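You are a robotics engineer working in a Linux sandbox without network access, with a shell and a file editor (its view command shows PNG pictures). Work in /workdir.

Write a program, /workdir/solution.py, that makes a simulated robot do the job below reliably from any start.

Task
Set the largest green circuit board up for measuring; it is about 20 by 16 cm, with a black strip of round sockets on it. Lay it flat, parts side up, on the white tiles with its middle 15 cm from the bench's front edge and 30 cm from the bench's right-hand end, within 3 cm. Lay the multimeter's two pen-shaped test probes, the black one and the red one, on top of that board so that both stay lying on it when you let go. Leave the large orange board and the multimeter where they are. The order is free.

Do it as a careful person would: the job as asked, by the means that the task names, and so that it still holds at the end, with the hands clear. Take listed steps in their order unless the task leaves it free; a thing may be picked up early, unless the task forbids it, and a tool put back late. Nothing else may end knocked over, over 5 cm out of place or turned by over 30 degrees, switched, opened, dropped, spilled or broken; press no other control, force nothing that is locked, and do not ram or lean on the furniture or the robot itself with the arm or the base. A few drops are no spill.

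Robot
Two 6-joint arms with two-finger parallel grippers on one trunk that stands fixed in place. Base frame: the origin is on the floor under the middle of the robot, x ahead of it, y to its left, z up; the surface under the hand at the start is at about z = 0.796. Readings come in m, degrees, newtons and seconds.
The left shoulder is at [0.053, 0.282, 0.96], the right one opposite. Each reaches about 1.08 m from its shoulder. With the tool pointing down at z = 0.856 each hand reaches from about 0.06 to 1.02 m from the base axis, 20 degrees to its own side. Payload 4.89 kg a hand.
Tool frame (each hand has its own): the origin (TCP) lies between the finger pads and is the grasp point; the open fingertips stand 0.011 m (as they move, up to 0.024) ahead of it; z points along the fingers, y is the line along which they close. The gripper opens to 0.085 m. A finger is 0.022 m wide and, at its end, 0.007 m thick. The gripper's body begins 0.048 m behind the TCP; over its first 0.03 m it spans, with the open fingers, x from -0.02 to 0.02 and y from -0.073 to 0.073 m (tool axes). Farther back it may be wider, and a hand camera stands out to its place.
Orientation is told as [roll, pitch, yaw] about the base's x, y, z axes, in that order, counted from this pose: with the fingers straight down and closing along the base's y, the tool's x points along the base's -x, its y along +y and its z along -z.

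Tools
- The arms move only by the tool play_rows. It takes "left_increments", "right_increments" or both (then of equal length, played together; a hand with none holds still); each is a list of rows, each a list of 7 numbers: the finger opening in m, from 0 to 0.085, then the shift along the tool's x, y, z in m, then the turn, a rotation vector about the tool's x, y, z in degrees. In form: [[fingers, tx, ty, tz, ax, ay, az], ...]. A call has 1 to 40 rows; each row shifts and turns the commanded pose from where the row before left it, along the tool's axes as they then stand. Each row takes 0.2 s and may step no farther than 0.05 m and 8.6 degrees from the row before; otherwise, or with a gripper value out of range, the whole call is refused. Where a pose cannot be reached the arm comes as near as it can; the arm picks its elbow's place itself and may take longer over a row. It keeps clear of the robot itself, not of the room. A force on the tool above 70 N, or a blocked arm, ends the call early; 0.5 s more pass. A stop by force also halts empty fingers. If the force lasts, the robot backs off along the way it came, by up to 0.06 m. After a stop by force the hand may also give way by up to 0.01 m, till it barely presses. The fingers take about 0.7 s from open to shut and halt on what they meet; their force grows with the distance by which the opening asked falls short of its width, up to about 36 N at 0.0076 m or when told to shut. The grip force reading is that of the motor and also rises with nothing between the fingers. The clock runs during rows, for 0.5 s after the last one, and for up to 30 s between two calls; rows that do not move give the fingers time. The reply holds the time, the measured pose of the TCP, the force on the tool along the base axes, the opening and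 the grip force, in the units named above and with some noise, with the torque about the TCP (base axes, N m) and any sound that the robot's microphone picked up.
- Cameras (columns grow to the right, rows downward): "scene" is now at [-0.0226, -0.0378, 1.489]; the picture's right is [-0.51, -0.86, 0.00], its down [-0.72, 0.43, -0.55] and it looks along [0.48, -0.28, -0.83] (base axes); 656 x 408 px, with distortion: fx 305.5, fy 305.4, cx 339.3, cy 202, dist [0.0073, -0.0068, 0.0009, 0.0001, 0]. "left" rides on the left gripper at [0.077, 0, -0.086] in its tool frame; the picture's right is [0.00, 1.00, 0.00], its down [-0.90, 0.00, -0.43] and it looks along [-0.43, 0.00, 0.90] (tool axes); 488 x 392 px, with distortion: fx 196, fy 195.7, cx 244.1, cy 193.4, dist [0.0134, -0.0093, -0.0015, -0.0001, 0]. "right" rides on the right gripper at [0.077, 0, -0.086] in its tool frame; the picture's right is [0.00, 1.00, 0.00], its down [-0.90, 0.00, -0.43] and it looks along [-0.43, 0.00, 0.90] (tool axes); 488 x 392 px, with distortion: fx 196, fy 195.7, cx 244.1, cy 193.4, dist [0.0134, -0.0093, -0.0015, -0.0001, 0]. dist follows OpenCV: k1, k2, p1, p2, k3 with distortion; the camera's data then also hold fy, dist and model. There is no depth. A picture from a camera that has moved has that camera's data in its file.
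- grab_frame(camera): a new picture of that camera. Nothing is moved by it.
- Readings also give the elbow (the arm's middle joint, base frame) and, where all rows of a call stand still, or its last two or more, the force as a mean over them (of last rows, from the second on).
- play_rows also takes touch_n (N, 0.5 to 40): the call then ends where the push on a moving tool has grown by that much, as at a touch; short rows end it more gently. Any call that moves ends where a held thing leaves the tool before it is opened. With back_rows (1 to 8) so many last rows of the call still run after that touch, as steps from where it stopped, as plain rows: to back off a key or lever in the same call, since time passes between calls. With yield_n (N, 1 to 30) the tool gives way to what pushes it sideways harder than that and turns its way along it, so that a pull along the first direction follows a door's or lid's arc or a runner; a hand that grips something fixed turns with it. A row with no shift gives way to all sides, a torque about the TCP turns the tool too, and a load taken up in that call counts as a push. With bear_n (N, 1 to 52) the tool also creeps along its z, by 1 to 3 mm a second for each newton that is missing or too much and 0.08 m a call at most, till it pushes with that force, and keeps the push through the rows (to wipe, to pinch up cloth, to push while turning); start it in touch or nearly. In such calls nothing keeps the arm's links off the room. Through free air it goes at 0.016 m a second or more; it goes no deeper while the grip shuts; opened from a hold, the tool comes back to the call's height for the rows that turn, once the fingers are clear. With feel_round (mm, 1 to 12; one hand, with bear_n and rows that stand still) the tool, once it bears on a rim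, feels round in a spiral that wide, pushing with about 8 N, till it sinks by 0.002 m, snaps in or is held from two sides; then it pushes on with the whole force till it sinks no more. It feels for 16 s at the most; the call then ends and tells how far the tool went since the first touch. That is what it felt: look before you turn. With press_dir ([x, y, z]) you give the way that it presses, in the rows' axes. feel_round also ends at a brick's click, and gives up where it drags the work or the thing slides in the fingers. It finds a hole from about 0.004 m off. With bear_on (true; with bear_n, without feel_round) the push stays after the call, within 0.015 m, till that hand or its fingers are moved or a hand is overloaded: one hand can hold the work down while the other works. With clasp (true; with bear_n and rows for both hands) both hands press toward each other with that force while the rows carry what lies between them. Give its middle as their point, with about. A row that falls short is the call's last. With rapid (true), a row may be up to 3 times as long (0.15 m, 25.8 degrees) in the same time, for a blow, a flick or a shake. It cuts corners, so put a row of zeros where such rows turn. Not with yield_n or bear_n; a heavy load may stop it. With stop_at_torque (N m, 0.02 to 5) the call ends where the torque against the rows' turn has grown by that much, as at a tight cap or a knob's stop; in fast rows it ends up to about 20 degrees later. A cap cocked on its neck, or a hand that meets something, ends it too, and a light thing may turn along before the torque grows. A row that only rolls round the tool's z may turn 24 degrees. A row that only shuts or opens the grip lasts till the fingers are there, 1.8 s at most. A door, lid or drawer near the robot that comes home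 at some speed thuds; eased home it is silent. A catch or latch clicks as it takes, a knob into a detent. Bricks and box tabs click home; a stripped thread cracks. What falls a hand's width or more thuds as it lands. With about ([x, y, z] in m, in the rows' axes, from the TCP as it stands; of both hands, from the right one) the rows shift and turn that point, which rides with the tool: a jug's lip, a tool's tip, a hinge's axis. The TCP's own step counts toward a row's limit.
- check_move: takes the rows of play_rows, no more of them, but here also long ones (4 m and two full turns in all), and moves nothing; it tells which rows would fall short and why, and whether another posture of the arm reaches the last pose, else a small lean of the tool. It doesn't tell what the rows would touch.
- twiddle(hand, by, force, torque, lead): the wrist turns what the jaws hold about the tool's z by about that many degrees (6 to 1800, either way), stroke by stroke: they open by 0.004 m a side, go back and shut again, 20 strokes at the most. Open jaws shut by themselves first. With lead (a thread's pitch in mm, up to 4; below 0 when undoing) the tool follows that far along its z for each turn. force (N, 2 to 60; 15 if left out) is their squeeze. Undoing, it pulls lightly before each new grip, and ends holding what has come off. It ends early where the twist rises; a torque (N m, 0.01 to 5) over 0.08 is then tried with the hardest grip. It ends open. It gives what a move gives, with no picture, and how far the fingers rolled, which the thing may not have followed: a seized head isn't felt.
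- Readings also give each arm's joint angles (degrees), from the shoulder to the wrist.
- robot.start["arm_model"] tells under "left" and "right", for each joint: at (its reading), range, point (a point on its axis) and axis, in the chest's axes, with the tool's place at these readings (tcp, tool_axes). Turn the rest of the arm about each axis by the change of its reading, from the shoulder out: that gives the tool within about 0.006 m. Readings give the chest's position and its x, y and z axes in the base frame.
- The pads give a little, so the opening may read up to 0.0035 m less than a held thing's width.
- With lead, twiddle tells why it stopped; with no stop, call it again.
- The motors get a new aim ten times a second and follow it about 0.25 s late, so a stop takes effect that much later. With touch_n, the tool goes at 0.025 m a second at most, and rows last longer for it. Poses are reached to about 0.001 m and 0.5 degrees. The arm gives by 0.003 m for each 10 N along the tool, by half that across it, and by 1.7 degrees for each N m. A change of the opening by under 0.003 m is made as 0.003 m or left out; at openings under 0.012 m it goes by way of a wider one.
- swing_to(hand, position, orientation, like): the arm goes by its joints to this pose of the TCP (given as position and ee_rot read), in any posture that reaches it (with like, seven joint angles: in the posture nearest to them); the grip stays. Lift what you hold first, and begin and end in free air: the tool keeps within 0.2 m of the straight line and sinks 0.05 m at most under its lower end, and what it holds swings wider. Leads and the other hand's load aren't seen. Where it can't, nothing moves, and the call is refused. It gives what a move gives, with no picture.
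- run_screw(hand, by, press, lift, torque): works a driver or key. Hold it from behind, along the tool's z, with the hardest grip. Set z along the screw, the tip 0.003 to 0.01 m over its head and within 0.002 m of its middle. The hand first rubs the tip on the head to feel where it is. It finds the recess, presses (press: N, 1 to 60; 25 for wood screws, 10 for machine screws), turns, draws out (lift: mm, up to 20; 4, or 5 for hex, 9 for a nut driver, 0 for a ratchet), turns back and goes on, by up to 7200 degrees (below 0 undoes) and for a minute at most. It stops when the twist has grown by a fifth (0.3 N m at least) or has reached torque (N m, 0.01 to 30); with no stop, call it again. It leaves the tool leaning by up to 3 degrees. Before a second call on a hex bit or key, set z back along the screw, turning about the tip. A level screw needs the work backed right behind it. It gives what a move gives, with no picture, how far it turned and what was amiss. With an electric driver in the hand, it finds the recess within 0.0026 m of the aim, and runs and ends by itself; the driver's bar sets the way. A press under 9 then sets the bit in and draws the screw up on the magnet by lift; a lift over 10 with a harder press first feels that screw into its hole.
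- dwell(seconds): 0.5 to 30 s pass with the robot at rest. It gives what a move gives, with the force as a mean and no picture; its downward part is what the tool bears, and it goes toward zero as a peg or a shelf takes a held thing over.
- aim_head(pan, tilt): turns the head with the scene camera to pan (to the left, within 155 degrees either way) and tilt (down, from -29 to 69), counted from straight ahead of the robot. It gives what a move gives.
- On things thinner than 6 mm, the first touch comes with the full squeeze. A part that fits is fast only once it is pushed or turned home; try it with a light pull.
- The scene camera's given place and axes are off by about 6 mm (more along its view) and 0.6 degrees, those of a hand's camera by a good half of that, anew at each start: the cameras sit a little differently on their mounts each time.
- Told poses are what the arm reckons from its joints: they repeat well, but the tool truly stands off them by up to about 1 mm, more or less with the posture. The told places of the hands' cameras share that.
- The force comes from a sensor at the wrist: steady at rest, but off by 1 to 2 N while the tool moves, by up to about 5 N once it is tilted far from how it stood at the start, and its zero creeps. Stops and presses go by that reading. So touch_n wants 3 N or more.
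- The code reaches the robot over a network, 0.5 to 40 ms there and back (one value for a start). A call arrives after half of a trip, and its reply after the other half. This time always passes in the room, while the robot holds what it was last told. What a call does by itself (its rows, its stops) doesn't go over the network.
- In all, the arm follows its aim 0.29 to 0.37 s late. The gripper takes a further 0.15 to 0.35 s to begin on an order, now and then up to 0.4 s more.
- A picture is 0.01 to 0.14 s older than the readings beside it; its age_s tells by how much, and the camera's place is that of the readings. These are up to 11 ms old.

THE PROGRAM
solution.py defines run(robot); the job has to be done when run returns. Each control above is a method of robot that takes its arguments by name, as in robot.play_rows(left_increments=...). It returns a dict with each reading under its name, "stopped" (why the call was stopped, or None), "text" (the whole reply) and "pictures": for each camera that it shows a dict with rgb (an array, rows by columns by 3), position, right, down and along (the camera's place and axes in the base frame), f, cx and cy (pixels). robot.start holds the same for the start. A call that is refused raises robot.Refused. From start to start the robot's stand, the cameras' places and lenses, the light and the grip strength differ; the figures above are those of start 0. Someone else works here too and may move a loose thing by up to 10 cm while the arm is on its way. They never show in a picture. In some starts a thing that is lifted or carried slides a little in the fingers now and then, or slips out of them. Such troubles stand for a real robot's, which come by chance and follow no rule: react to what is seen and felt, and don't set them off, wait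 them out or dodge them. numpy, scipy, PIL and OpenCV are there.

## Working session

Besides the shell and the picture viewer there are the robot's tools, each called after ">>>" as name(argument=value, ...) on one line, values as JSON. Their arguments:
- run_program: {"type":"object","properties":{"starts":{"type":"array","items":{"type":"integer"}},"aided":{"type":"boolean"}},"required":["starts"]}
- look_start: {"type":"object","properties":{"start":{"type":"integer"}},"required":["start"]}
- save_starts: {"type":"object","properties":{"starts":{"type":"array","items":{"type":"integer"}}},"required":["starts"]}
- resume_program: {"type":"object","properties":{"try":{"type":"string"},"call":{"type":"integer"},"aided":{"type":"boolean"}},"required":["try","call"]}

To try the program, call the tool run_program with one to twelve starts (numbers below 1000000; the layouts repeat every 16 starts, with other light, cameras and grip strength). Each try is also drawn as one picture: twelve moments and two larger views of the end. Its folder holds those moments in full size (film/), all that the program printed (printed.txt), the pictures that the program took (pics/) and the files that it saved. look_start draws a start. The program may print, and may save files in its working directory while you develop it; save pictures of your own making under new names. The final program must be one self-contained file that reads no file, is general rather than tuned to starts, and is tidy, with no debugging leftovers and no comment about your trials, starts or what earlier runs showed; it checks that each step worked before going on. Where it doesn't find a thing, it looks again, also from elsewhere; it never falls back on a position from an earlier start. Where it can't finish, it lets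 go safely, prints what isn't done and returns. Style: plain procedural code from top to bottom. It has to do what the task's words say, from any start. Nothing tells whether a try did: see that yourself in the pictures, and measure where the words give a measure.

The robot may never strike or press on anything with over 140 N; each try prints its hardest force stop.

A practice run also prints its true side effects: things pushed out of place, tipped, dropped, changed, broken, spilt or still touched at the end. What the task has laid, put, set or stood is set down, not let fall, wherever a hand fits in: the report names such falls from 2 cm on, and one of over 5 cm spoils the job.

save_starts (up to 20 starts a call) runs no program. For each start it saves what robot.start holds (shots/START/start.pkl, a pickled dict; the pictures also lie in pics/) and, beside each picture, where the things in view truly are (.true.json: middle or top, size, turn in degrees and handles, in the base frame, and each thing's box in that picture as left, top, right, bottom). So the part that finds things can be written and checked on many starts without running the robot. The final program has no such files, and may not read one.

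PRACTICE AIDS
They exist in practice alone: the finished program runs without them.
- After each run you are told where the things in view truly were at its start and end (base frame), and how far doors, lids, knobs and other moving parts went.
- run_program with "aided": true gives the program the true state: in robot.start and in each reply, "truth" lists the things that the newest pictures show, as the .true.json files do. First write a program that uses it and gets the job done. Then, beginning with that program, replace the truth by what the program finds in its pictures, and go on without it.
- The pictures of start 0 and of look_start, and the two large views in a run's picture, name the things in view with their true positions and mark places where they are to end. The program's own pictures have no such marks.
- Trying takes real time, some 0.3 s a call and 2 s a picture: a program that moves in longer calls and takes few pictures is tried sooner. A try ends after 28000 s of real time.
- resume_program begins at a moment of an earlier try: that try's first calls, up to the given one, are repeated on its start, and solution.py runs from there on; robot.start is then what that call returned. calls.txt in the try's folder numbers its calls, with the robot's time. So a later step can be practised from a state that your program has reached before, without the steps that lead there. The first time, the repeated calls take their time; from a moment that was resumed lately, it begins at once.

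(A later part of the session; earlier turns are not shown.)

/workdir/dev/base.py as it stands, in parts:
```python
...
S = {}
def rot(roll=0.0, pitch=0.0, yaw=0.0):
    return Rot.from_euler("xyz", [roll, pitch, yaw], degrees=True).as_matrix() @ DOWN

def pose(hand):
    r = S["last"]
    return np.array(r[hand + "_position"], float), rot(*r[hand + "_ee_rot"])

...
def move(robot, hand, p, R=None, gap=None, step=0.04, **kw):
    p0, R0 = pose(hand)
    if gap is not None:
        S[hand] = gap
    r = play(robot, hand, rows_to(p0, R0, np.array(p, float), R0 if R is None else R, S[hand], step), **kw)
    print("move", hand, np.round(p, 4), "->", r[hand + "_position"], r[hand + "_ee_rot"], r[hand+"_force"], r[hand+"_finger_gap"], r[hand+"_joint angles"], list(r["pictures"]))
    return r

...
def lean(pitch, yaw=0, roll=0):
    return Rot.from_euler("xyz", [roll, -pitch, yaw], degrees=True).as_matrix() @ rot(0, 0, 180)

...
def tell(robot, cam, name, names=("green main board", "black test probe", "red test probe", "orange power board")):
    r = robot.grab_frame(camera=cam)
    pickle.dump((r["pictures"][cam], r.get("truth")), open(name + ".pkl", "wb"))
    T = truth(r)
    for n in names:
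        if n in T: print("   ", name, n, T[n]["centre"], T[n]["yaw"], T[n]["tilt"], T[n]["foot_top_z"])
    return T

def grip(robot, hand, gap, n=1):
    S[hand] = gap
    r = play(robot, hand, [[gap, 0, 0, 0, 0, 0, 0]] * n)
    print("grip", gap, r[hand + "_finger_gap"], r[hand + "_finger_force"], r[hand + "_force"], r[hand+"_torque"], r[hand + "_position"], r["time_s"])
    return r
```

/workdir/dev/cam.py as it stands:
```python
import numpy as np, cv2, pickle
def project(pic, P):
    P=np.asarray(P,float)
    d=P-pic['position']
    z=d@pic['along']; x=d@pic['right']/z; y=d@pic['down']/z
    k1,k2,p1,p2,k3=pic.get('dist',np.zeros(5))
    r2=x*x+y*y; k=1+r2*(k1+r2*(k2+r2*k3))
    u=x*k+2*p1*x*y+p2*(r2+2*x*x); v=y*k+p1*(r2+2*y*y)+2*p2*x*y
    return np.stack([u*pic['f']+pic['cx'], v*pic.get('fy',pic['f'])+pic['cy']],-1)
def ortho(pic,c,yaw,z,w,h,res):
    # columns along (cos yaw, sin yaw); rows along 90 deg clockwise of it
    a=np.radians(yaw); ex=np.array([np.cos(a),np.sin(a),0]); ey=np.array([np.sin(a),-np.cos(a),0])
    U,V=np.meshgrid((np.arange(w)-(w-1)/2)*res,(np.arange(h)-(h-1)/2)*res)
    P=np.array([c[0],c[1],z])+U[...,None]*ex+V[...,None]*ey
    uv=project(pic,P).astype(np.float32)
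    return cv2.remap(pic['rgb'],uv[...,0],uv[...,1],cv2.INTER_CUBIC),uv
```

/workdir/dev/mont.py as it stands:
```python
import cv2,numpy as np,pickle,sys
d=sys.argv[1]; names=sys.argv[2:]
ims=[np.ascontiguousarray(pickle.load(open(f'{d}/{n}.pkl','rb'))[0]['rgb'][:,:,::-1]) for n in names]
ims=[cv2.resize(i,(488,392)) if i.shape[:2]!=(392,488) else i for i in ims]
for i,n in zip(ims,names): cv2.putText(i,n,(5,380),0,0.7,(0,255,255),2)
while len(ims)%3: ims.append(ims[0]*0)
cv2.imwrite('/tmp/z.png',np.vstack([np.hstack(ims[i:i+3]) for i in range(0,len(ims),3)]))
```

View /tmp/z.png

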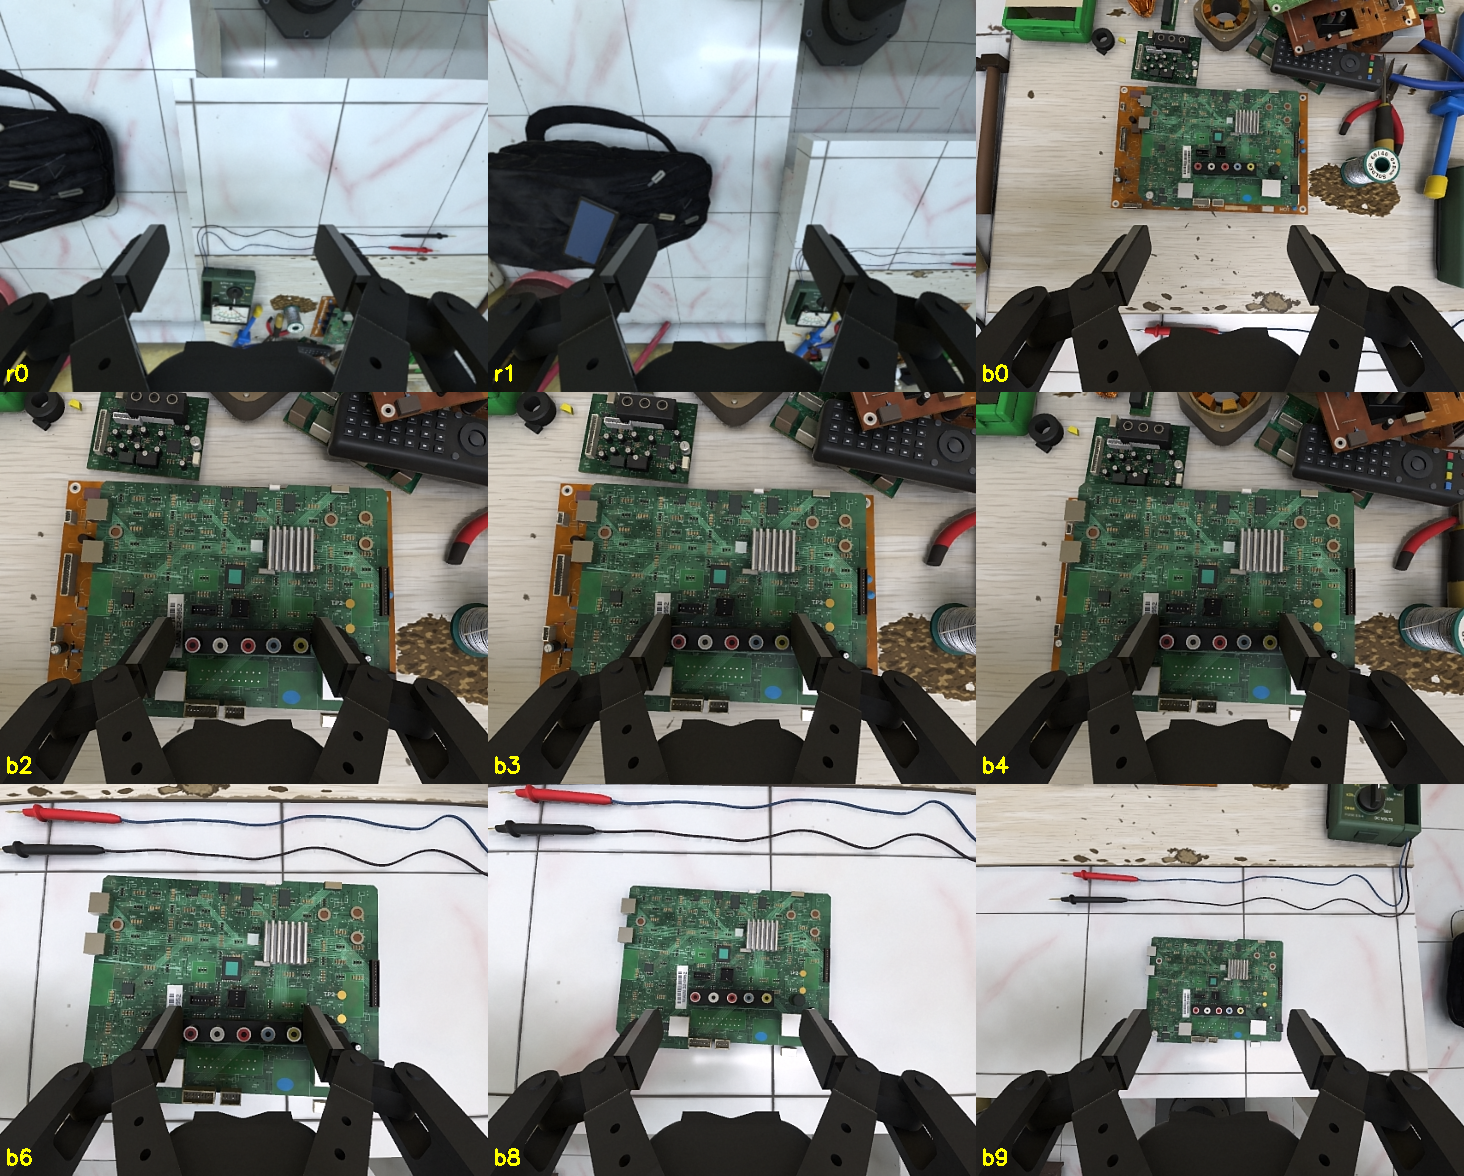

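```bash
cd /workdir; cat > dev/t.py <<'E'
import sys; sys.path.insert(0,'dev')
from cam import *
out=[]
p=pickle.load(open(f'runs/002_start4/a8.pkl','rb'))[0]
p2=pickle.load(open(f'runs/005_start1/b9.pkl','rb'))[0]
for p,c,y in [(p,(0.733,0.101),-89),(p,(0.769,0.086),-93),(p2,(0.733,0.101),-89),(p2,(0.769,0.086),-93)]:
    o,_=ortho(p,c,y,0.802,1200,280,0.000125*1)
    o=o[...,::-1].copy()
    for u in range(-70,71,10):
        x=int(600+u*8); cv2.line(o,(x,0),(x,12),(255,0,0),1); cv2.putText(o,str(u),(x-12,26),0,0.45,(255,0,0),1)
    cv2.line(o,(0,140),(1200,140),(0,255,0),1)
    out.append(o)
cv2.imwrite('/tmp/z.png',np.vstack(out))
E
python3 dev/t.py
cat dev/base.py > solution.py; cat >> solution.py <<'E'

def run(robot):
    S["last"] = robot.dwell(seconds=0.5); S["left"] = S["right"] = 0.085
    T = tell(robot, "left", "c0")
    b = np.array(T["green main board"]["centre"])
    R = rot(0, 0, -90)
    for k, (n, u, v) in enumerate([("black test probe", -0.01, 0.008), ("red test probe", -0.04, 0.036)]):
        c = np.array(T[n]["centre"]); yaw = T[n]["yaw"]
        g = c + 0.015 * -np.array([np.cos(np.radians(yaw)), np.sin(np.radians(yaw)), 0])
        R = rot(0, 0, yaw - 180)
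        move(robot, "left", [g[0], g[1], 0.90], R, gap=0.085); tell(robot, "left", f"p{k}0")
        move(robot, "left", [g[0], g[1], 0.85], R, gap=0.021); tell(robot, "left", f"p{k}1")
        move(robot, "left", [g[0], g[1], 0.827], R)
        move(robot, "left", [g[0], g[1], 0.81], R, step=0.001, touch_n=3)
        p, _ = pose("left")
        move(robot, "left", p + [0, 0, 0.0015], R)
        grip(robot, "left", 0.0); tell(robot, "left", f"p{k}2")
        move(robot, "left", p + [0, 0, 0.035], R, step=0.01); tell(robot, "left", f"p{k}3")
        R = rot(0, 0, -93)
        t = np.array([b[0] + v, b[1] - u - 0.015, p[2]])
        move(robot, "left", t + [0, 0, 0.035], R, step=0.02); tell(robot, "left", f"p{k}4")
        move(robot, "left", t + [0, 0, 0.012], R, step=0.01)
        move(robot, "left", t + [0, 0, -0.005], R, step=0.001, touch_n=3); tell(robot, "left", f"p{k}5")
        grip(robot, "left", 0.018)
        move(robot, "left", t + [0, 0, 0.08], R, step=0.01); tell(robot, "left", f"p{k}6")
    robot.dwell(seconds=5)
    move(robot, "left", [b[0] - 0.08, b[1], 0.95], lean(30), gap=0.085); tell(robot, "left", "e")
E
```

```text
(no output)
```

View /tmp/z.png

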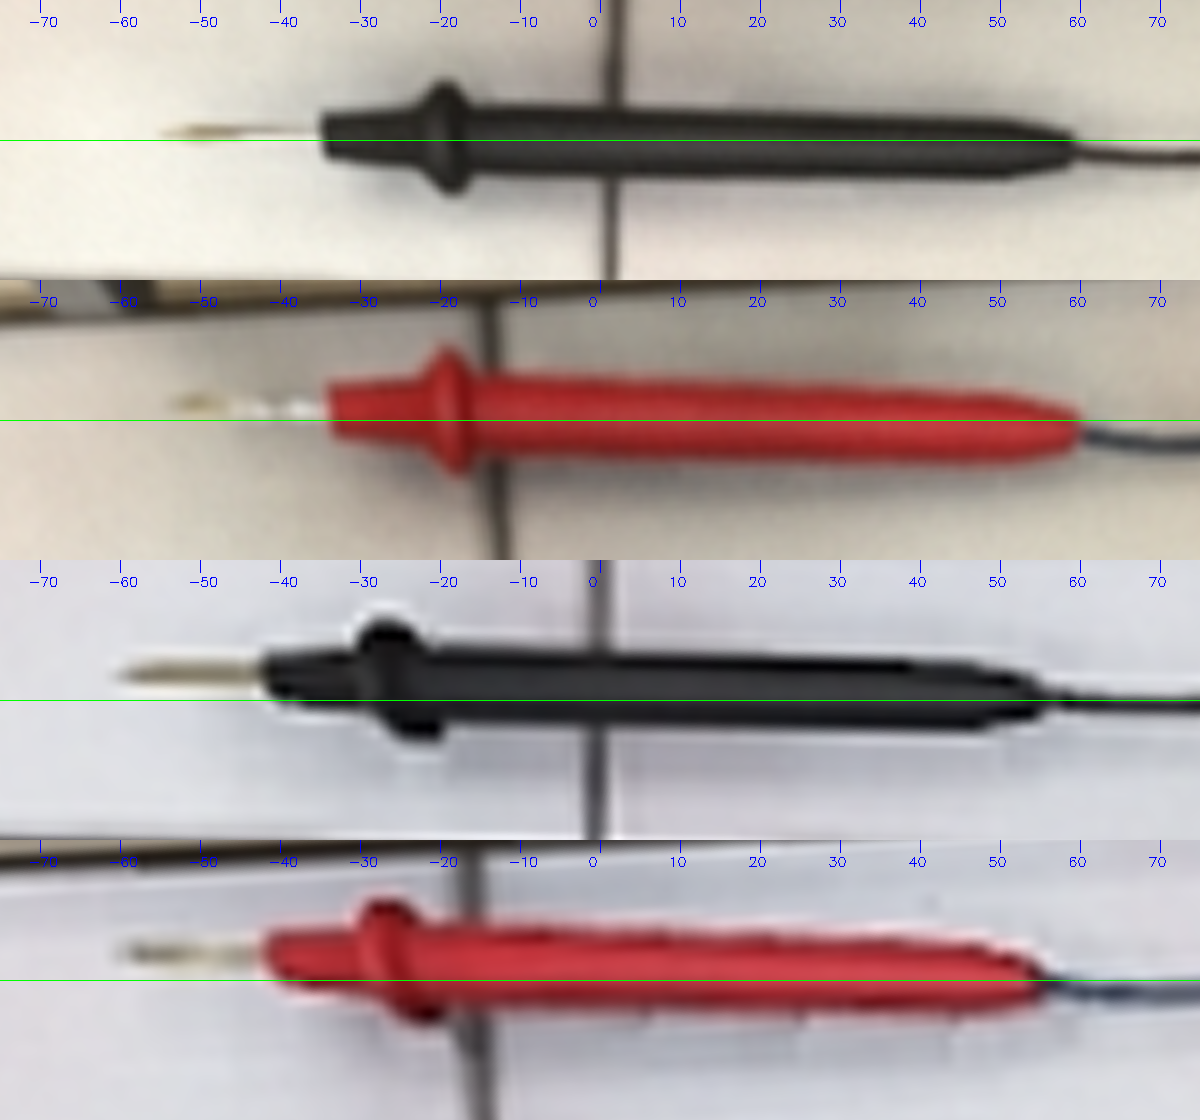

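>>> resume_program(try="005_start1", call=31, aided=true)

```text
start 1: the program ran to its end; ended at 91 s after 43 calls; force stops 0; side effects: none; picture: runs/006_start1/film.png
truly, at the start (base frame, m): green main board middle [1.0, 0.03, 0.834], turned -93.0 degrees; tiled bench top [0.888, 0.355, 0.796], turned -90.0 degrees; black test probe middle [0.733, 0.101, 0.802], turned 91.0 degrees; red test probe middle [0.769, 0.086, 0.802], turned 87.0 degrees; black test lead middle [0.738, -0.208, 0.799]; blue test lead middle [0.765, -0.213, 0.799]; multimeter range dial middle [0.863, -0.303, 0.838], turned to 0.0 degrees (shut -120.0, open 80.0); multimeter zero knob middle [0.887, -0.346, 0.838], turned to -60.0 degrees (shut -90.0, open 90.0); green multimeter middle [0.901, -0.32, 0.819], turned -96.0 degrees
truly, at the end (base frame, m): green main board middle [0.596, -0.084, 0.805], turned -93.0 degrees; black test probe middle [0.607, -0.072, 0.805], turned 86.0 degrees; red test probe middle [0.638, -0.045, 0.807], turned 86.0 degrees; black test lead middle [0.717, -0.263, 0.799]; blue test lead middle [0.743, -0.254, 0.8]; multimeter range dial middle [0.863, -0.303, 0.838], turned to 0.0 degrees (shut -120.0, open 80.0); phone middle [0.628, -0.838, 0.849], turned -31.0 degrees
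truly, parts that move: multimeter range dial turns from -120 (shut) to 80 (open) degrees: 0 at the start, 0 to 0 on the way, 0 at the end; multimeter zero knob turns from -90 (shut) to 90 (open) degrees: -60 at the start, -60 to -60 on the way, -60 at the end; red long-nose pliers handle turns from 0 (shut) to 18 (open) degrees: 18 at the start, 18 to 18 on the way, 18 at the end; desoldering pump plunger slides from 0 (shut) to 85 (open) mm: -0 at the start, -0 to -0 on the way, -0 at the end; multimeter needle turns from -3 (shut) to 96 (open) degrees: -0 at the start, -0 to -0 on the way, -0 at the end
  0.0711 0.8549] -> [0.7675, 0.0713, 0.8553] [-0.2, 0.0, -93.1] [-0.3, 0.3, -1.7] 0.0087 [16.4, 47.8, 0.0, 64.3, 111.9, 89.9, -76.7] []
    p13 green main board [0.596, -0.084, 0.805] -93.0 0 [0.796, 0.815]
    p13 black test probe [0.608, -0.072, 0.805] 86.0 10 [0.795, 0.816]
    p13 red test probe [0.769, 0.086, 0.837] 87.0 3 [0.827, 0.846]
    p13 orange power board [1.005, 0.039, 0.812] -92.0 0 [0.8, 0.825]
move left [ 0.636  -0.059   0.8549] -> [0.6372, -0.0597, 0.8549] [-0.1, 0.0, -93.2] [-0.5, 0.8, -0.9] 0.0087 [29.4, 42.7, 0.0, 73.9, 116.4, 89.9, -63.8] []
    p14 green main board [0.596, -0.084, 0.805] -93.0 0 [0.796, 0.815]
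    p14 black test probe [0.608, -0.072, 0.805] 86.0 10 [0.795, 0.816]
    p14 red test probe [0.638, -0.045, 0.836] 87.0 3 [0.827, 0.846]
    p14 orange power board [1.005, 0.039, 0.812] -92.0 0 [0.8, 0.825]
move left [ 0.636  -0.059   0.8319] -> [0.6364, -0.0585, 0.8322] [-0.2, 0.0, -92.7] [-0.2, 0.4, -1.1] 0.0087 [29.4, 44.0, 0.0, 75.2, 119.0, 89.9, -63.3] []
stopped stopped in row 8 (left hand): the force on the tool changed by as much as was asked; the commanded pose now lies on the row's line, as far along as the tool got
move left [ 0.636  -0.059   0.8149] -> [0.6368, -0.0587, 0.8274] [-0.2, -0.1, -92.7] [-0.2, 0.9, 0.1] 0.0087 [29.3, 44.4, 0.0, 75.3, 119.6, 89.8, -63.4] []
    p15 green main board [0.596, -0.084, 0.805] -93.0 0 [0.796, 0.815]
    p15 black test probe [0.608, -0.072, 0.805] 86.0 10 [0.795, 0.816]
    p15 red test probe [0.638, -0.044, 0.809] 87.0 1 [0.801, 0.817]
    p15 orange power board [1.005, 0.039, 0.812] -92.0 0 [0.8, 0.825]
grip 0.018 0.0183 0.1 [-0.1, 0.5, -0.9] [-0.08, -0.03, 0.02] [0.6367, -0.0587, 0.8274] 79.9
move left [ 0.636  -0.059   0.8999] -> [0.6348, -0.0584, 0.9007] [0.4, -0.2, -93.2] [-0.2, 0.4, -0.4] 0.0183 [29.4, 39.5, 0.0, 72.4, 112.3, 90.0, -63.8] []
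    p16 green main board [0.596, -0.084, 0.805] -93.0 0 [0.796, 0.815]
    p16 black test probe [0.607, -0.072, 0.805] 86.0 18 [0.794, 0.816]
    p16 red test probe [0.638, -0.045, 0.807] 86.0 18 [0.796, 0.817]
    p16 orange power board [1.005, 0.039, 0.812] -92.0 0 [0.8, 0.825]
move left [ 0.52  -0.084  0.95 ] -> [0.5205, -0.085, 0.9492] [0.0, 29.9, -179.9] [0.6, 0.5, -0.6] 0.0853 [43.4, 25.1, 0.0, 99.8, 147.6, 110.1, -140.6] []
    e green main board [0.596, -0.084, 0.805] -93.0 0 [0.796, 0.815]
    e black test probe [0.607, -0.072, 0.805] 86.0 18 [0.794, 0.816]
    e red test probe [0.638, -0.045, 0.807] 86.0 18 [0.796, 0.817]
```

```bash
cd /workdir; grep -v orange runs/006_start1/printed.txt | head -62 | cut -c1-170;  python3 dev/mont.py runs/006_start1 p00 p01 p02 p05 p06 p12 p15 p16 e
```

```text
    c0 green main board [0.6, -0.084, 0.805] -93.0 0 [0.796, 0.815]
    c0 black test probe [0.733, 0.101, 0.802] 91.0 2 [0.793, 0.811]
    c0 red test probe [0.769, 0.086, 0.802] 87.0 2 [0.793, 0.811]
move left [0.7333 0.086  0.9   ] -> [0.7329, 0.0868, 0.9002] [0.1, 0.1, -88.9] [-0.4, 0.4, -1.0] 0.0853 [16.1, 40.1, 0.0, 71.2, 111.4, 90.1, -72.8] []
    p00 green main board [0.6, -0.084, 0.805] -93.0 0 [0.796, 0.815]
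    p00 black test probe [0.733, 0.101, 0.802] 91.0 2 [0.793, 0.811]
    p00 red test probe [0.769, 0.086, 0.802] 87.0 2 [0.793, 0.811]
move left [0.7333 0.086  0.85  ] -> [0.7338, 0.0854, 0.8496] [-0.2, 0.2, -89.0] [-0.1, 0.0, -0.7] 0.0205 [16.2, 43.3, 0.0, 73.5, 116.6, 90.2, -72.8] []
    p01 green main board [0.6, -0.084, 0.805] -93.0 0 [0.796, 0.815]
    p01 black test probe [0.733, 0.101, 0.802] 91.0 2 [0.793, 0.811]
    p01 red test probe [0.769, 0.086, 0.802] 87.0 2 [0.793, 0.811]
move left [0.7333 0.086  0.827 ] -> [0.7331, 0.0869, 0.8277] [0.2, -0.3, -88.9] [-0.2, 0.4, 0.1] 0.0208 [16.0, 44.4, 0.0, 75.4, 120.1, 89.7, -73.0] []
stopped stopped in row 11 (left hand): the force on the tool changed by as much as was asked; the commanded pose now lies on the row's line, as far along as the tool got
move left [0.7333 0.086  0.81  ] -> [0.7328, 0.0865, 0.8199] [0.2, 0.2, -89.0] [0.0, 0.3, 0.3] 0.0208 [16.2, 45.0, 0.0, 75.5, 120.7, 90.2, -72.8] []
move left [0.7328 0.0865 0.8214] -> [0.733, 0.0865, 0.8206] [-0.3, -0.2, -88.9] [-0.1, 0.0, -0.7] 0.0208 [16.0, 45.1, 0.0, 75.1, 120.0, 89.7, -73.0] []
grip 0.0 0.0087 20.9 [0.0, 0.3, -1.0] [-0.04, -0.01, 0.03] [0.733, 0.0866, 0.8206] 50.8
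    p02 green main board [0.6, -0.084, 0.805] -93.0 0 [0.796, 0.815]
    p02 black test probe [0.733, 0.101, 0.802] 91.0 2 [0.793, 0.811]
    p02 red test probe [0.769, 0.086, 0.802] 87.0 2 [0.793, 0.811]
move left [0.7328 0.0865 0.8549] -> [0.733, 0.0864, 0.8557] [-0.1, 0.2, -88.9] [-0.3, 0.2, -1.2] 0.0087 [16.2, 42.8, 0.0, 73.6, 116.1, 90.2, -72.8] []
    p03 green main board [0.6, -0.084, 0.805] -93.0 0 [0.796, 0.815]
    p03 black test probe [0.733, 0.101, 0.837] 91.0 3 [0.827, 0.847]
    p03 red test probe [0.769, 0.086, 0.802] 87.0 2 [0.793, 0.811]
move left [ 0.608  -0.089   0.8549] -> [0.6067, -0.088, 0.8544] [0.3, -0.1, -93.2] [0.0, 0.4, -0.8] 0.0087 [32.6, 42.0, 0.0, 75.3, 117.6, 90.1, -60.7] []
    p04 green main board [0.6, -0.084, 0.805] -93.0 0 [0.796, 0.815]
    p04 black test probe [0.608, -0.074, 0.836] 87.0 3 [0.826, 0.845]
    p04 red test probe [0.769, 0.086, 0.802] 87.0 2 [0.793, 0.811]
move left [ 0.608  -0.089   0.8319] -> [0.6079, -0.0894, 0.8321] [-0.2, 0.0, -93.2] [0.0, 0.4, 0.2] 0.0087 [32.6, 43.9, 0.0, 75.4, 119.2, 89.9, -60.7] []
stopped stopped in row 4 (left hand): the force on the tool changed by as much as was asked; the commanded pose now lies on the row's line, as far along as the tool got
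move left [ 0.608  -0.089   0.8149] -> [0.6086, -0.0896, 0.8314] [-0.2, 0.0, -93.2] [0.2, 0.3, 0.3] 0.0087 [32.5, 44.0, 0.0, 75.3, 119.2, 89.9, -60.7] []
    p05 green main board [0.6, -0.084, 0.805] -93.0 0 [0.796, 0.815]
    p05 black test probe [0.609, -0.075, 0.813] 87.0 3 [0.803, 0.822]
    p05 red test probe [0.769, 0.086, 0.802] 87.0 2 [0.793, 0.811]
grip 0.018 0.0183 0.0 [0.4, 0.9, 2.0] [-0.11, -0.04, 0.01] [0.6087, -0.0892, 0.8321] 59.0
move left [ 0.608  -0.089   0.8999] -> [0.6075, -0.089, 0.8993] [0.2, -0.1, -92.8] [-0.3, 0.8, -0.7] 0.0183 [32.6, 39.6, 0.0, 72.3, 112.2, 90.0, -60.1] []
    p06 green main board [0.596, -0.084, 0.805] -93.0 0 [0.796, 0.815]
    p06 black test probe [0.608, -0.072, 0.805] 86.0 10 [0.795, 0.816]
    p06 red test probe [0.769, 0.086, 0.802] 87.0 2 [0.793, 0.811]
move left [0.7682 0.071  0.9   ] -> [0.768, 0.0711, 0.901] [-0.1, -0.2, -92.8] [-0.2, -0.1, -1.1] 0.0853 [16.4, 45.5, 0.0, 61.5, 107.0, 89.7, -76.4] []
    p10 green main board [0.596, -0.084, 0.805] -93.0 0 [0.796, 0.815]
    p10 black test probe [0.608, -0.072, 0.805] 86.0 10 [0.795, 0.816]
    p10 red test probe [0.769, 0.086, 0.802] 87.0 2 [0.793, 0.811]
move left [0.7682 0.071  0.85  ] -> [0.7683, 0.0707, 0.8493] [0.3, 0.4, -93.2] [0.1, 0.5, -0.6] 0.0208 [16.6, 48.1, 0.0, 64.8, 113.2, 90.5, -76.6] []
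    p11 green main board [0.596, -0.084, 0.805] -93.0 0 [0.796, 0.815]
    p11 black test probe [0.608, -0.072, 0.805] 86.0 10 [0.795, 0.816]
    p11 red test probe [0.769, 0.086, 0.802] 87.0 2 [0.793, 0.811]
move left [0.7682 0.071  0.827 ] -> [0.7683, 0.0707, 0.8274] [-0.2, 0.0, -93.2] [-0.1, 0.0, 0.0] 0.0208 [16.5, 49.6, 0.0, 65.4, 114.8, 89.9, -76.7] []
stopped stopped in row 11 (left hand): the force on the tool changed by as much as was asked; the commanded pose now lies on the row's line, as far along as the tool got
move left [0.7682 0.071  0.81  ] -> [0.768, 0.0711, 0.8199] [-0.2, 0.0, -93.2] [-0.2, 0.2, 0.3] 0.0208 [16.4, 50.1, 0.0, 65.8, 115.6, 90.0, -76.7] []
move left [0.768  0.0711 0.8214] -> [0.7683, 0.0711, 0.8207] [-0.2, 0.0, -92.7] [-0.2, 0.1, -0.5] 0.0208 [16.4, 50.0, 0.0, 65.7, 115.5, 89.9, -76.3] []
grip 0.0 0.0087 20.9 [-0.1, -0.1, -0.3] [0.01, -0.03, 0.01] [0.7682, 0.0711, 0.8207] 70.8
    p12 green main board [0.596, -0.084, 0.805] -93.0 0 [0.796, 0.815]
    p12 black test probe [0.608, -0.072, 0.805] 86.0 10 [0.795, 0.816]
    p12 red test probe [0.769, 0.086, 0.802] 87.0 3 [0.793, 0.812]
move left [0.768  0.0711 0.8549] -> [0.7675, 0.0713, 0.8553] [-0.2, 0.0, -93.1] [-0.3, 0.3, -1.7] 0.0087 [16.4, 47.8, 0.0, 64.3, 111.9, 89.9, -76.7] []
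    p13 green main board [0.596, -0.084, 0.805] -93.0 0 [0.796, 0.815]
    p13 black test probe [0.608, -0.072, 0.805] 86.0 10 [0.795, 0.816]
    p13 red test probe [0.769, 0.086, 0.837] 87.0 3 [0.827, 0.846]
move left [ 0.636  -0.059   0.8549] -> [0.6372, -0.0597, 0.8549] [-0.1, 0.0, -93.2] [-0.5, 0.8, -0.9] 0.0087 [29.4, 42.7, 0.0, 73.9, 116.4, 89.9, -63.8] []
    p14 green main board [0.596, -0.084, 0.805] -93.0 0 [0.796, 0.815]
    p14 black test probe [0.608, -0.072, 0.805] 86.0 10 [0.795, 0.816]
    p14 red test probe [0.638, -0.045, 0.836] 87.0 3 [0.827, 0.846]
```

View /tmp/z.png

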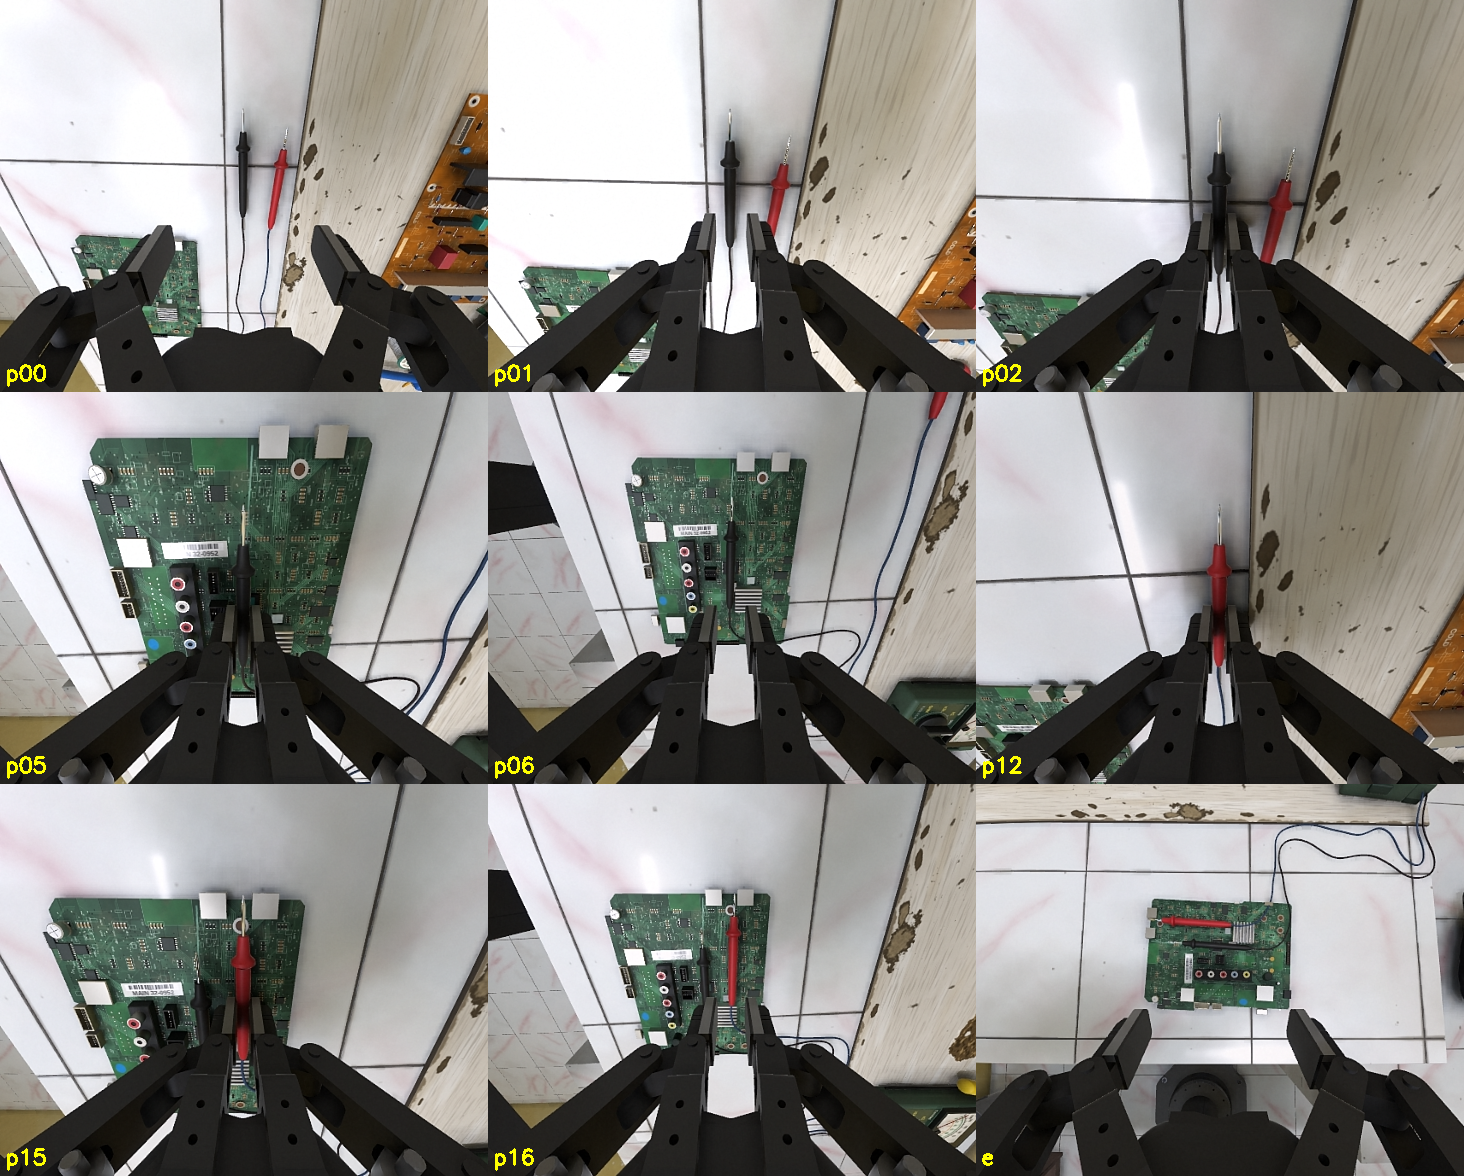

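```bash
cd /workdir; cat > dev/t.py <<'E'
import sys; sys.path.insert(0,'dev')
from cam import *
from kin import rot
out=[]
L=[('runs/002_start4/a7.pkl',),('runs/006_start1/e.pkl',),('runs/005_start1/r0.pkl',),('runs/004_start5/b8.pkl',)]
for (f,) in L:
    p=pickle.load(open(f,'rb'))[0]
    # tool frame from camera frame
    Rc=np.array([p['right'],p['down'],p['along']]).T
    a=np.radians(25.5); Ct=np.array([[0,1,0],[-np.cos(a),0,-np.sin(a)],[-np.sin(a),0,np.cos(a)]]).T
    R=Rc@Ct.T; t=p['position']-R@[0.077,0,-0.086]
    im=cv2.resize(p['rgb'][205:285,115:375,::-1],None,fx=5,fy=5,interpolation=cv2.INTER_CUBIC)
    for s in (-1,1):
        P=np.array([[-0.011,s*0.0426,0.011],[0.011,s*0.0426,0.011],[0.011,s*0.0496,0.011],[0.011,s*0.0496,-0.02]])
        uv=(project(p,P@R.T+t)-[115,205]+0.5)*5
        cv2.polylines(im,[uv.astype(np.int32)],False,(0,0,255),1)
    out.append(im); print(p['f'],p['cx'],p['cy'])
cv2.imwrite('/tmp/z.png',np.vstack(out))
for s in range(16):
    st=pickle.load(open(f'shots/{s}/start.pkl','rb'))
    for h in ('left','right'):
        p=st['pictures'][h]; R=rot(*st[h+'_ee_rot'])
        print(s,h,(R.T@(p['position']-st[h+'_position'])).round(4),(R.T@p['along']).round(3),p['f'],p['cx'],p['cy'],p['rgb'].shape[:2],p['rgb'].mean((0,1)).round(0)) if s<6 else 0
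E
python3 dev/t.py
```

```text
196.0 244.1 193.4
196.0 244.1 193.4
196.0 244.1 193.4
196.0 244.1 193.4
0 left [ 0.0766 -0.0001 -0.0859] [-0.43  -0.001  0.903] 196.0 244.1 193.4 (392, 488) [166. 148. 141.]
0 right [ 0.0763 -0.0006 -0.0861] [-0.43  -0.001  0.903] 196.0 244.1 193.4 (392, 488) [144. 132. 121.]
1 left [ 0.0764  0.     -0.086 ] [-0.432  0.     0.902] 196.0 244.1 193.4 (392, 488) [122. 121. 119.]
1 right [ 0.0761 -0.0002 -0.0862] [-0.431  0.001  0.903] 196.0 244.1 193.4 (392, 488) [136. 147. 151.]
2 left [ 0.0771 -0.0001 -0.0863] [-0.43  -0.002  0.903] 196.0 244.1 193.4 (392, 488) [153. 146. 138.]
2 right [ 0.0769 -0.0003 -0.0861] [-0.43  -0.001  0.903] 196.0 244.1 193.4 (392, 488) [143. 138. 128.]
3 left [ 0.077   0.0003 -0.0864] [-0.43  -0.001  0.903] 196.0 244.1 193.4 (392, 488) [170. 163. 156.]
3 right [ 0.0771  0.0007 -0.086 ] [-0.43  -0.     0.903] 196.0 244.1 193.4 (392, 488) [153. 150. 143.]
4 left [ 0.0774  0.0002 -0.0863] [-0.43  -0.     0.903] 196.0 244.1 193.4 (392, 488) [144. 137. 127.]
4 right [ 0.0772  0.0005 -0.0862] [-0.429 -0.     0.903] 196.0 244.1 193.4 (392, 488) [160. 154. 143.]
5 left [ 0.0767 -0.0006 -0.0863] [-0.43   0.001  0.903] 196.0 244.1 193.4 (392, 488) [147. 141. 136.]
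5 right [ 0.0771 -0.0007 -0.0865] [-0.429  0.001  0.903] 196.0 244.1 193.4 (392, 488) [146. 132. 118.]
```

View /tmp/z.png

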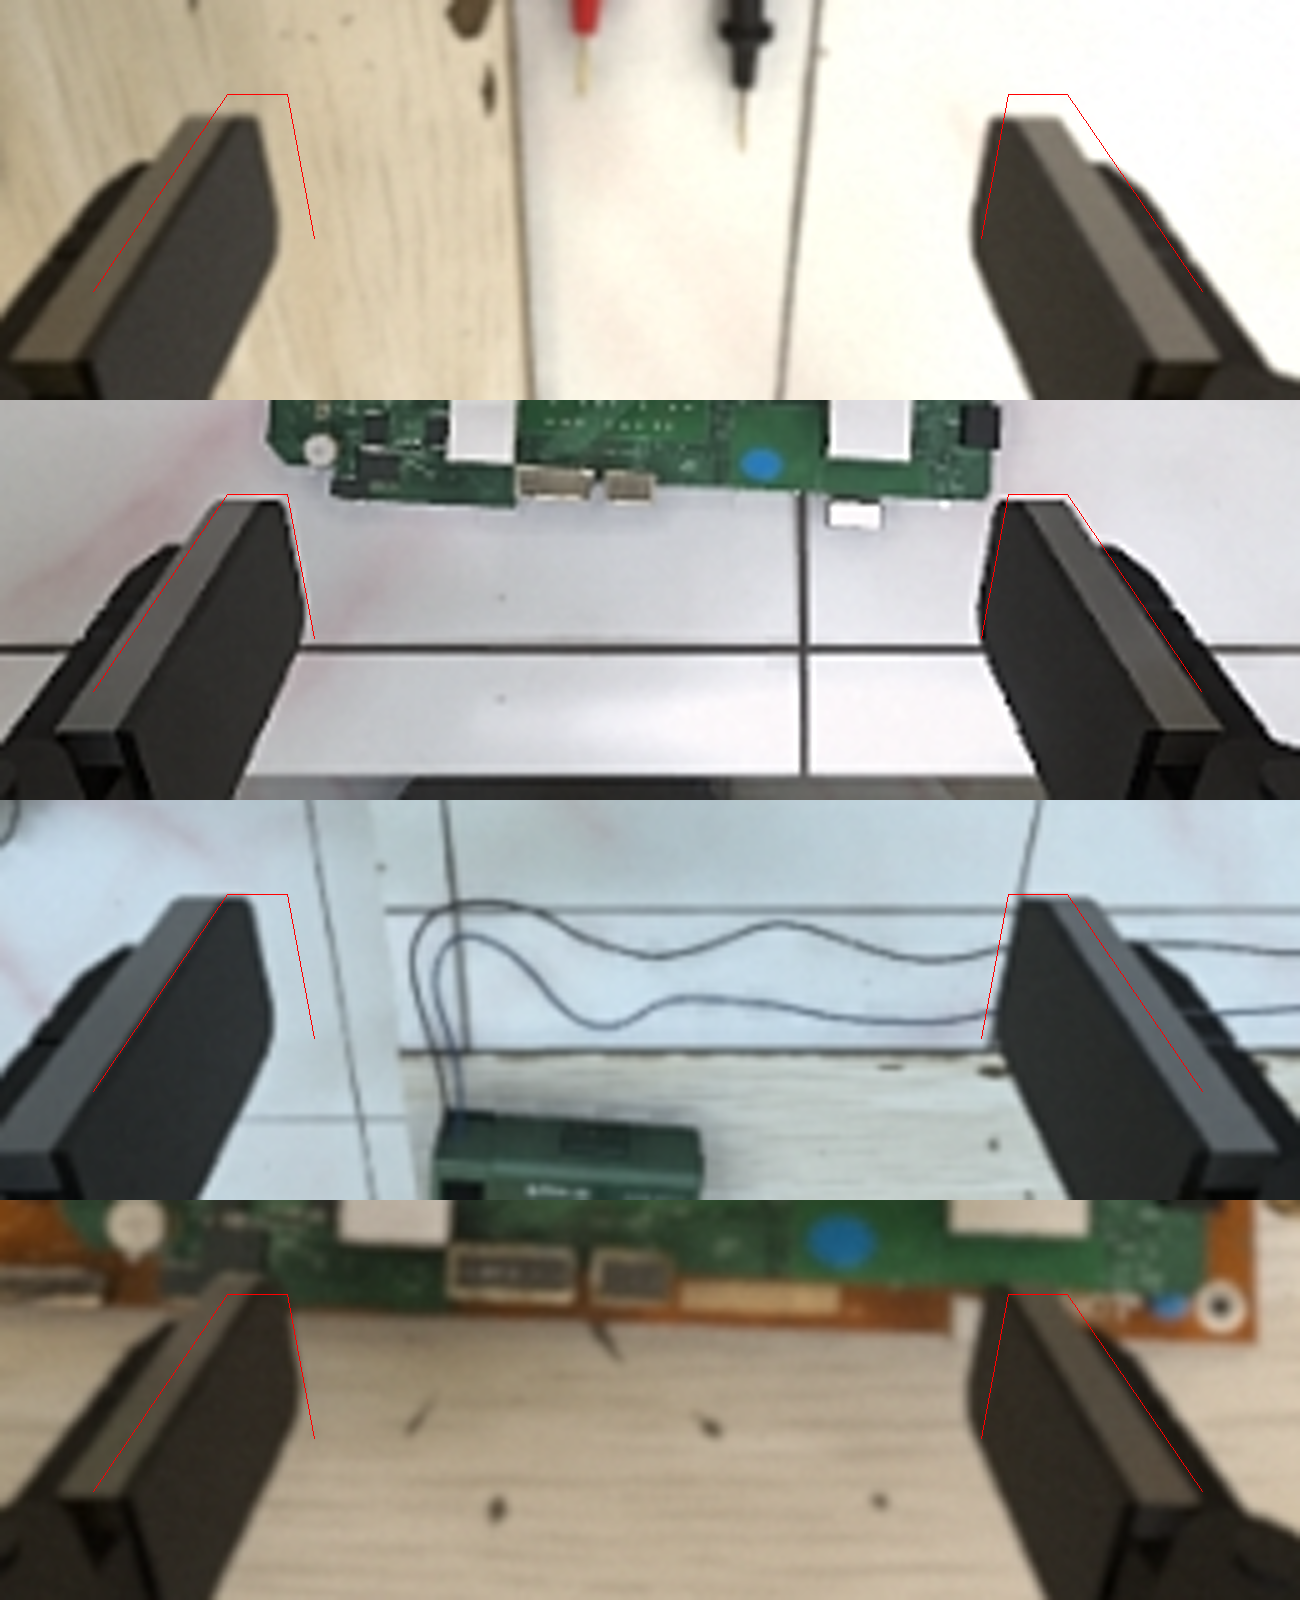

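```bash
cd /workdir; cat > dev/cal.py <<'E'
import sys; sys.path.insert(0,'dev')
from cam import *
from kin import rot
from scipy.ndimage import map_coordinates
from scipy.optimize import minimize
def outline(g=0.0426,w=0.011,t=0.0075,z=0.011):
    E=[((w,g+0.0015,z),(w,g+t-0.0015,z),(0,0,1),4),
       ((w-0.003,g,z),(-w+0.006,g,z),(0,-1,0),6),
       ((w,g+t,z-0.002),(w,g+t,z-0.011),(0,1,0),5),
       ((-w,g,z-0.006),(-w,g,z-0.024),(0,-1,0),6)]
    P=[];N=[]
    for s in (-1,1):
        for a,b,n,k in E:
            P+=list(np.linspace(a,b,k)*[1,s,1]); N+=[np.array(n)*[1,s,1]]*k
    return np.array(P),np.array(N,float)
def calib(pic,p,R,**kw):
    P,N=outline(**kw); P=P@R.T+p; N=N@R.T
    g=pic['rgb'].astype(np.float32).mean(2)
    g=np.minimum(g,np.percentile(g[200:280,180:310],50))
    def score(d,gg,e):
        Q=P-np.asarray(d)[...,None,:]@R.T
        a=project(pic,Q+e*N); b=project(pic,Q-e*N)
        f=lambda uv: map_coordinates(gg,[uv[...,1],uv[...,0]],order=1)
        return (f(a)-f(b)).mean(-1)
    r=np.arange(-0.012,0.0121,0.0015); G=np.stack(np.meshgrid(r,r,r),-1).reshape(-1,3)
    d=G[score(G,cv2.GaussianBlur(g,(0,0),1.2),0.0015).argmax()]
    gg=cv2.GaussianBlur(g,(0,0),0.8)
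    res=minimize(lambda x:-score(x*1e-3,gg,0.001),d*1e3,method='Nelder-Mead',options=dict(initial_simplex=d*1e3+np.vstack([np.zeros(3),np.eye(3)]),xatol=0.02,fatol=0.01))
    return res.x,-res.fun
if __name__=="__main__":
  for kw in [{},dict(t=0.007),dict(t=0.008),dict(w=0.0105),dict(w=0.0115)]:
    D=[];F=[]
    for s in range(16):
        st=pickle.load(open(f'shots/{s}/start.pkl','rb'))
        for h in ('left','right'):
            p=st['pictures'][h]; R=rot(*st[h+'_ee_rot'])
            d,f=calib(p,np.array(st[h+'_position']),R,**kw); D.append(d); F.append(f)
            if not kw: print(s,h,d.round(1),round(f),end=' | ' if h=='left' else '\n')
    print(kw,np.mean(D,0).round(2),np.std(D,0).round(2),np.mean(F))
E
python3 dev/cal.py
```

```text
0 left [ 3.7 -0.3 -2.2] 39 | 0 right [ 1.6  3.5 -3.4] 63
1 left [1.1 1.  0.2] 73 | 1 right [-4.   1.7  7.1] 67
2 left [-3.7  1.2 13.5] 38 | 2 right [-4.3  1.   4.1] 51
3 left [ 2.3 -0.1 -1.6] 37 | 3 right [ 1.6 -0.5 -0. ] 42
4 left [-1.1  1.7 -0.2] 64 | 4 right [-0.8  2.3  2.3] 64
5 left [-1.9  2.2 -2.5] 33 | 5 right [-3.7  1.1  1.5] 50
6 left [ 9.5  6.4 -8.1] 35 | 6 right [ 1.5 -5.   1.2] 48
7 left [-0.1 -2.2  0.3] 64 | 7 right [1.3 1.4 1.7] 65
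8 left [ 2.4  1.6 -0.4] 51 | 8 right [ 5.  -2.9  0.7] 63
9 left [ 7.6  2.2 -7.5] 46 | 9 right [5.1 4.  0. ] 29
10 left [4.3 3.  4.7] 43 | 10 right [ 4.2 -0.9 -4.2] 69
11 left [-0.8  2.1 -1.6] 45 | 11 right [ 0.  -0.1  1.3] 44
12 left [-0.7  1.7 -6.8] 45 | 12 right [-2.5 -0.6  8.5] 72
13 left [-2.1 -0.2 -4.3] 59 | 13 right [-0.7 -3.1  2.5] 41
14 left [10.1 -1.9 -5. ] 39 | 14 right [ 2.1  1.5 -0.8] 46
15 left [ 0.6 -0.8  2.1] 45 | 15 right [ 1.7  0.1 -2.3] 54
{} [1.23 0.66 0.02] [3.59 2.22 4.43] 50.71161609888077
{'t': 0.007} [ 1.81  0.85 -0.3 ] [4.24 2.39 4.77] 51.47828274965286
{'t': 0.008} [ 1.38  0.73 -0.03] [3.71 2.35 4.29] 49.75776386260986
{'w': 0.0105} [ 1.8   0.89 -0.57] [4.17 2.39 4.87] 54.484446942806244
{'w': 0.0115} [ 1.41  0.79 -0.01] [3.89 2.33 4.37] 46.591672480106354
```

```bash
cd /workdir; cat > dev/t.py <<'E'
import sys; sys.path.insert(0,'dev')
from cam import *
from cal import calib
a=np.radians(25.5); Ct=np.array([[0,1,0],[-np.cos(a),0,-np.sin(a)],[-np.sin(a),0,np.cos(a)]]).T
def tool(p):
    R=np.array([p['right'],p['down'],p['along']]).T@Ct.T; return p['position']-R@[0.077,0,-0.086],R
for f in ['runs/006_start1/e.pkl','runs/005_start1/b9.pkl','runs/005_start1/b0.pkl','runs/006_start1/p00.pkl']:
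    p=pickle.load(open(f,'rb'))[0]; print(calib(p,*tool(p)))
d=calib(p:=pickle.load(open('runs/005_start1/b0.pkl','rb'))[0],*tool(p))[0]*1e-3
p=pickle.load(open('runs/005_start1/b8.pkl','rb'))[0]; p['position']=p['position']+tool(p)[1]@d
o,_=ortho(p,(0.6,-0.084),-93,0.7976,1100,900,0.0002)
a=np.clip(o[...,::-1]*1.3,0,255).astype(np.uint8).copy()
for u in range(-100,101,10):
    x=int(550+u*5); cv2.line(a,(x,0),(x,12),(0,0,255),1); cv2.putText(a,str(u),(x-12,26),0,0.45,(0,0,255),1)
for v in range(-80,81,10):
    y=int(450-v*5); cv2.line(a,(0,y),(12,y),(0,0,255),1); cv2.putText(a,str(v),(14,y+4),0,0.45,(0,0,255),1)
cv2.imwrite('/tmp/z.png',a)
print(p['position']-[0.6,-0.084,0.7976])
E
python3 dev/t.py
```

```text
(array([ 0.37015129,  0.90442586, -0.0191339 ]), np.float64(89.36710357666016))
(array([-1.10748422,  0.9104922 , -0.28185424]), np.float64(21.341079711914062))
(array([0.11253528, 0.8818064 , 0.37930815]), np.float64(87.65811157226562))
(array([0.20251392, 0.80267988, 0.24911021]), np.float64(86.88969421386719))
[-0.02300729 -0.0060811   0.18323144]
```

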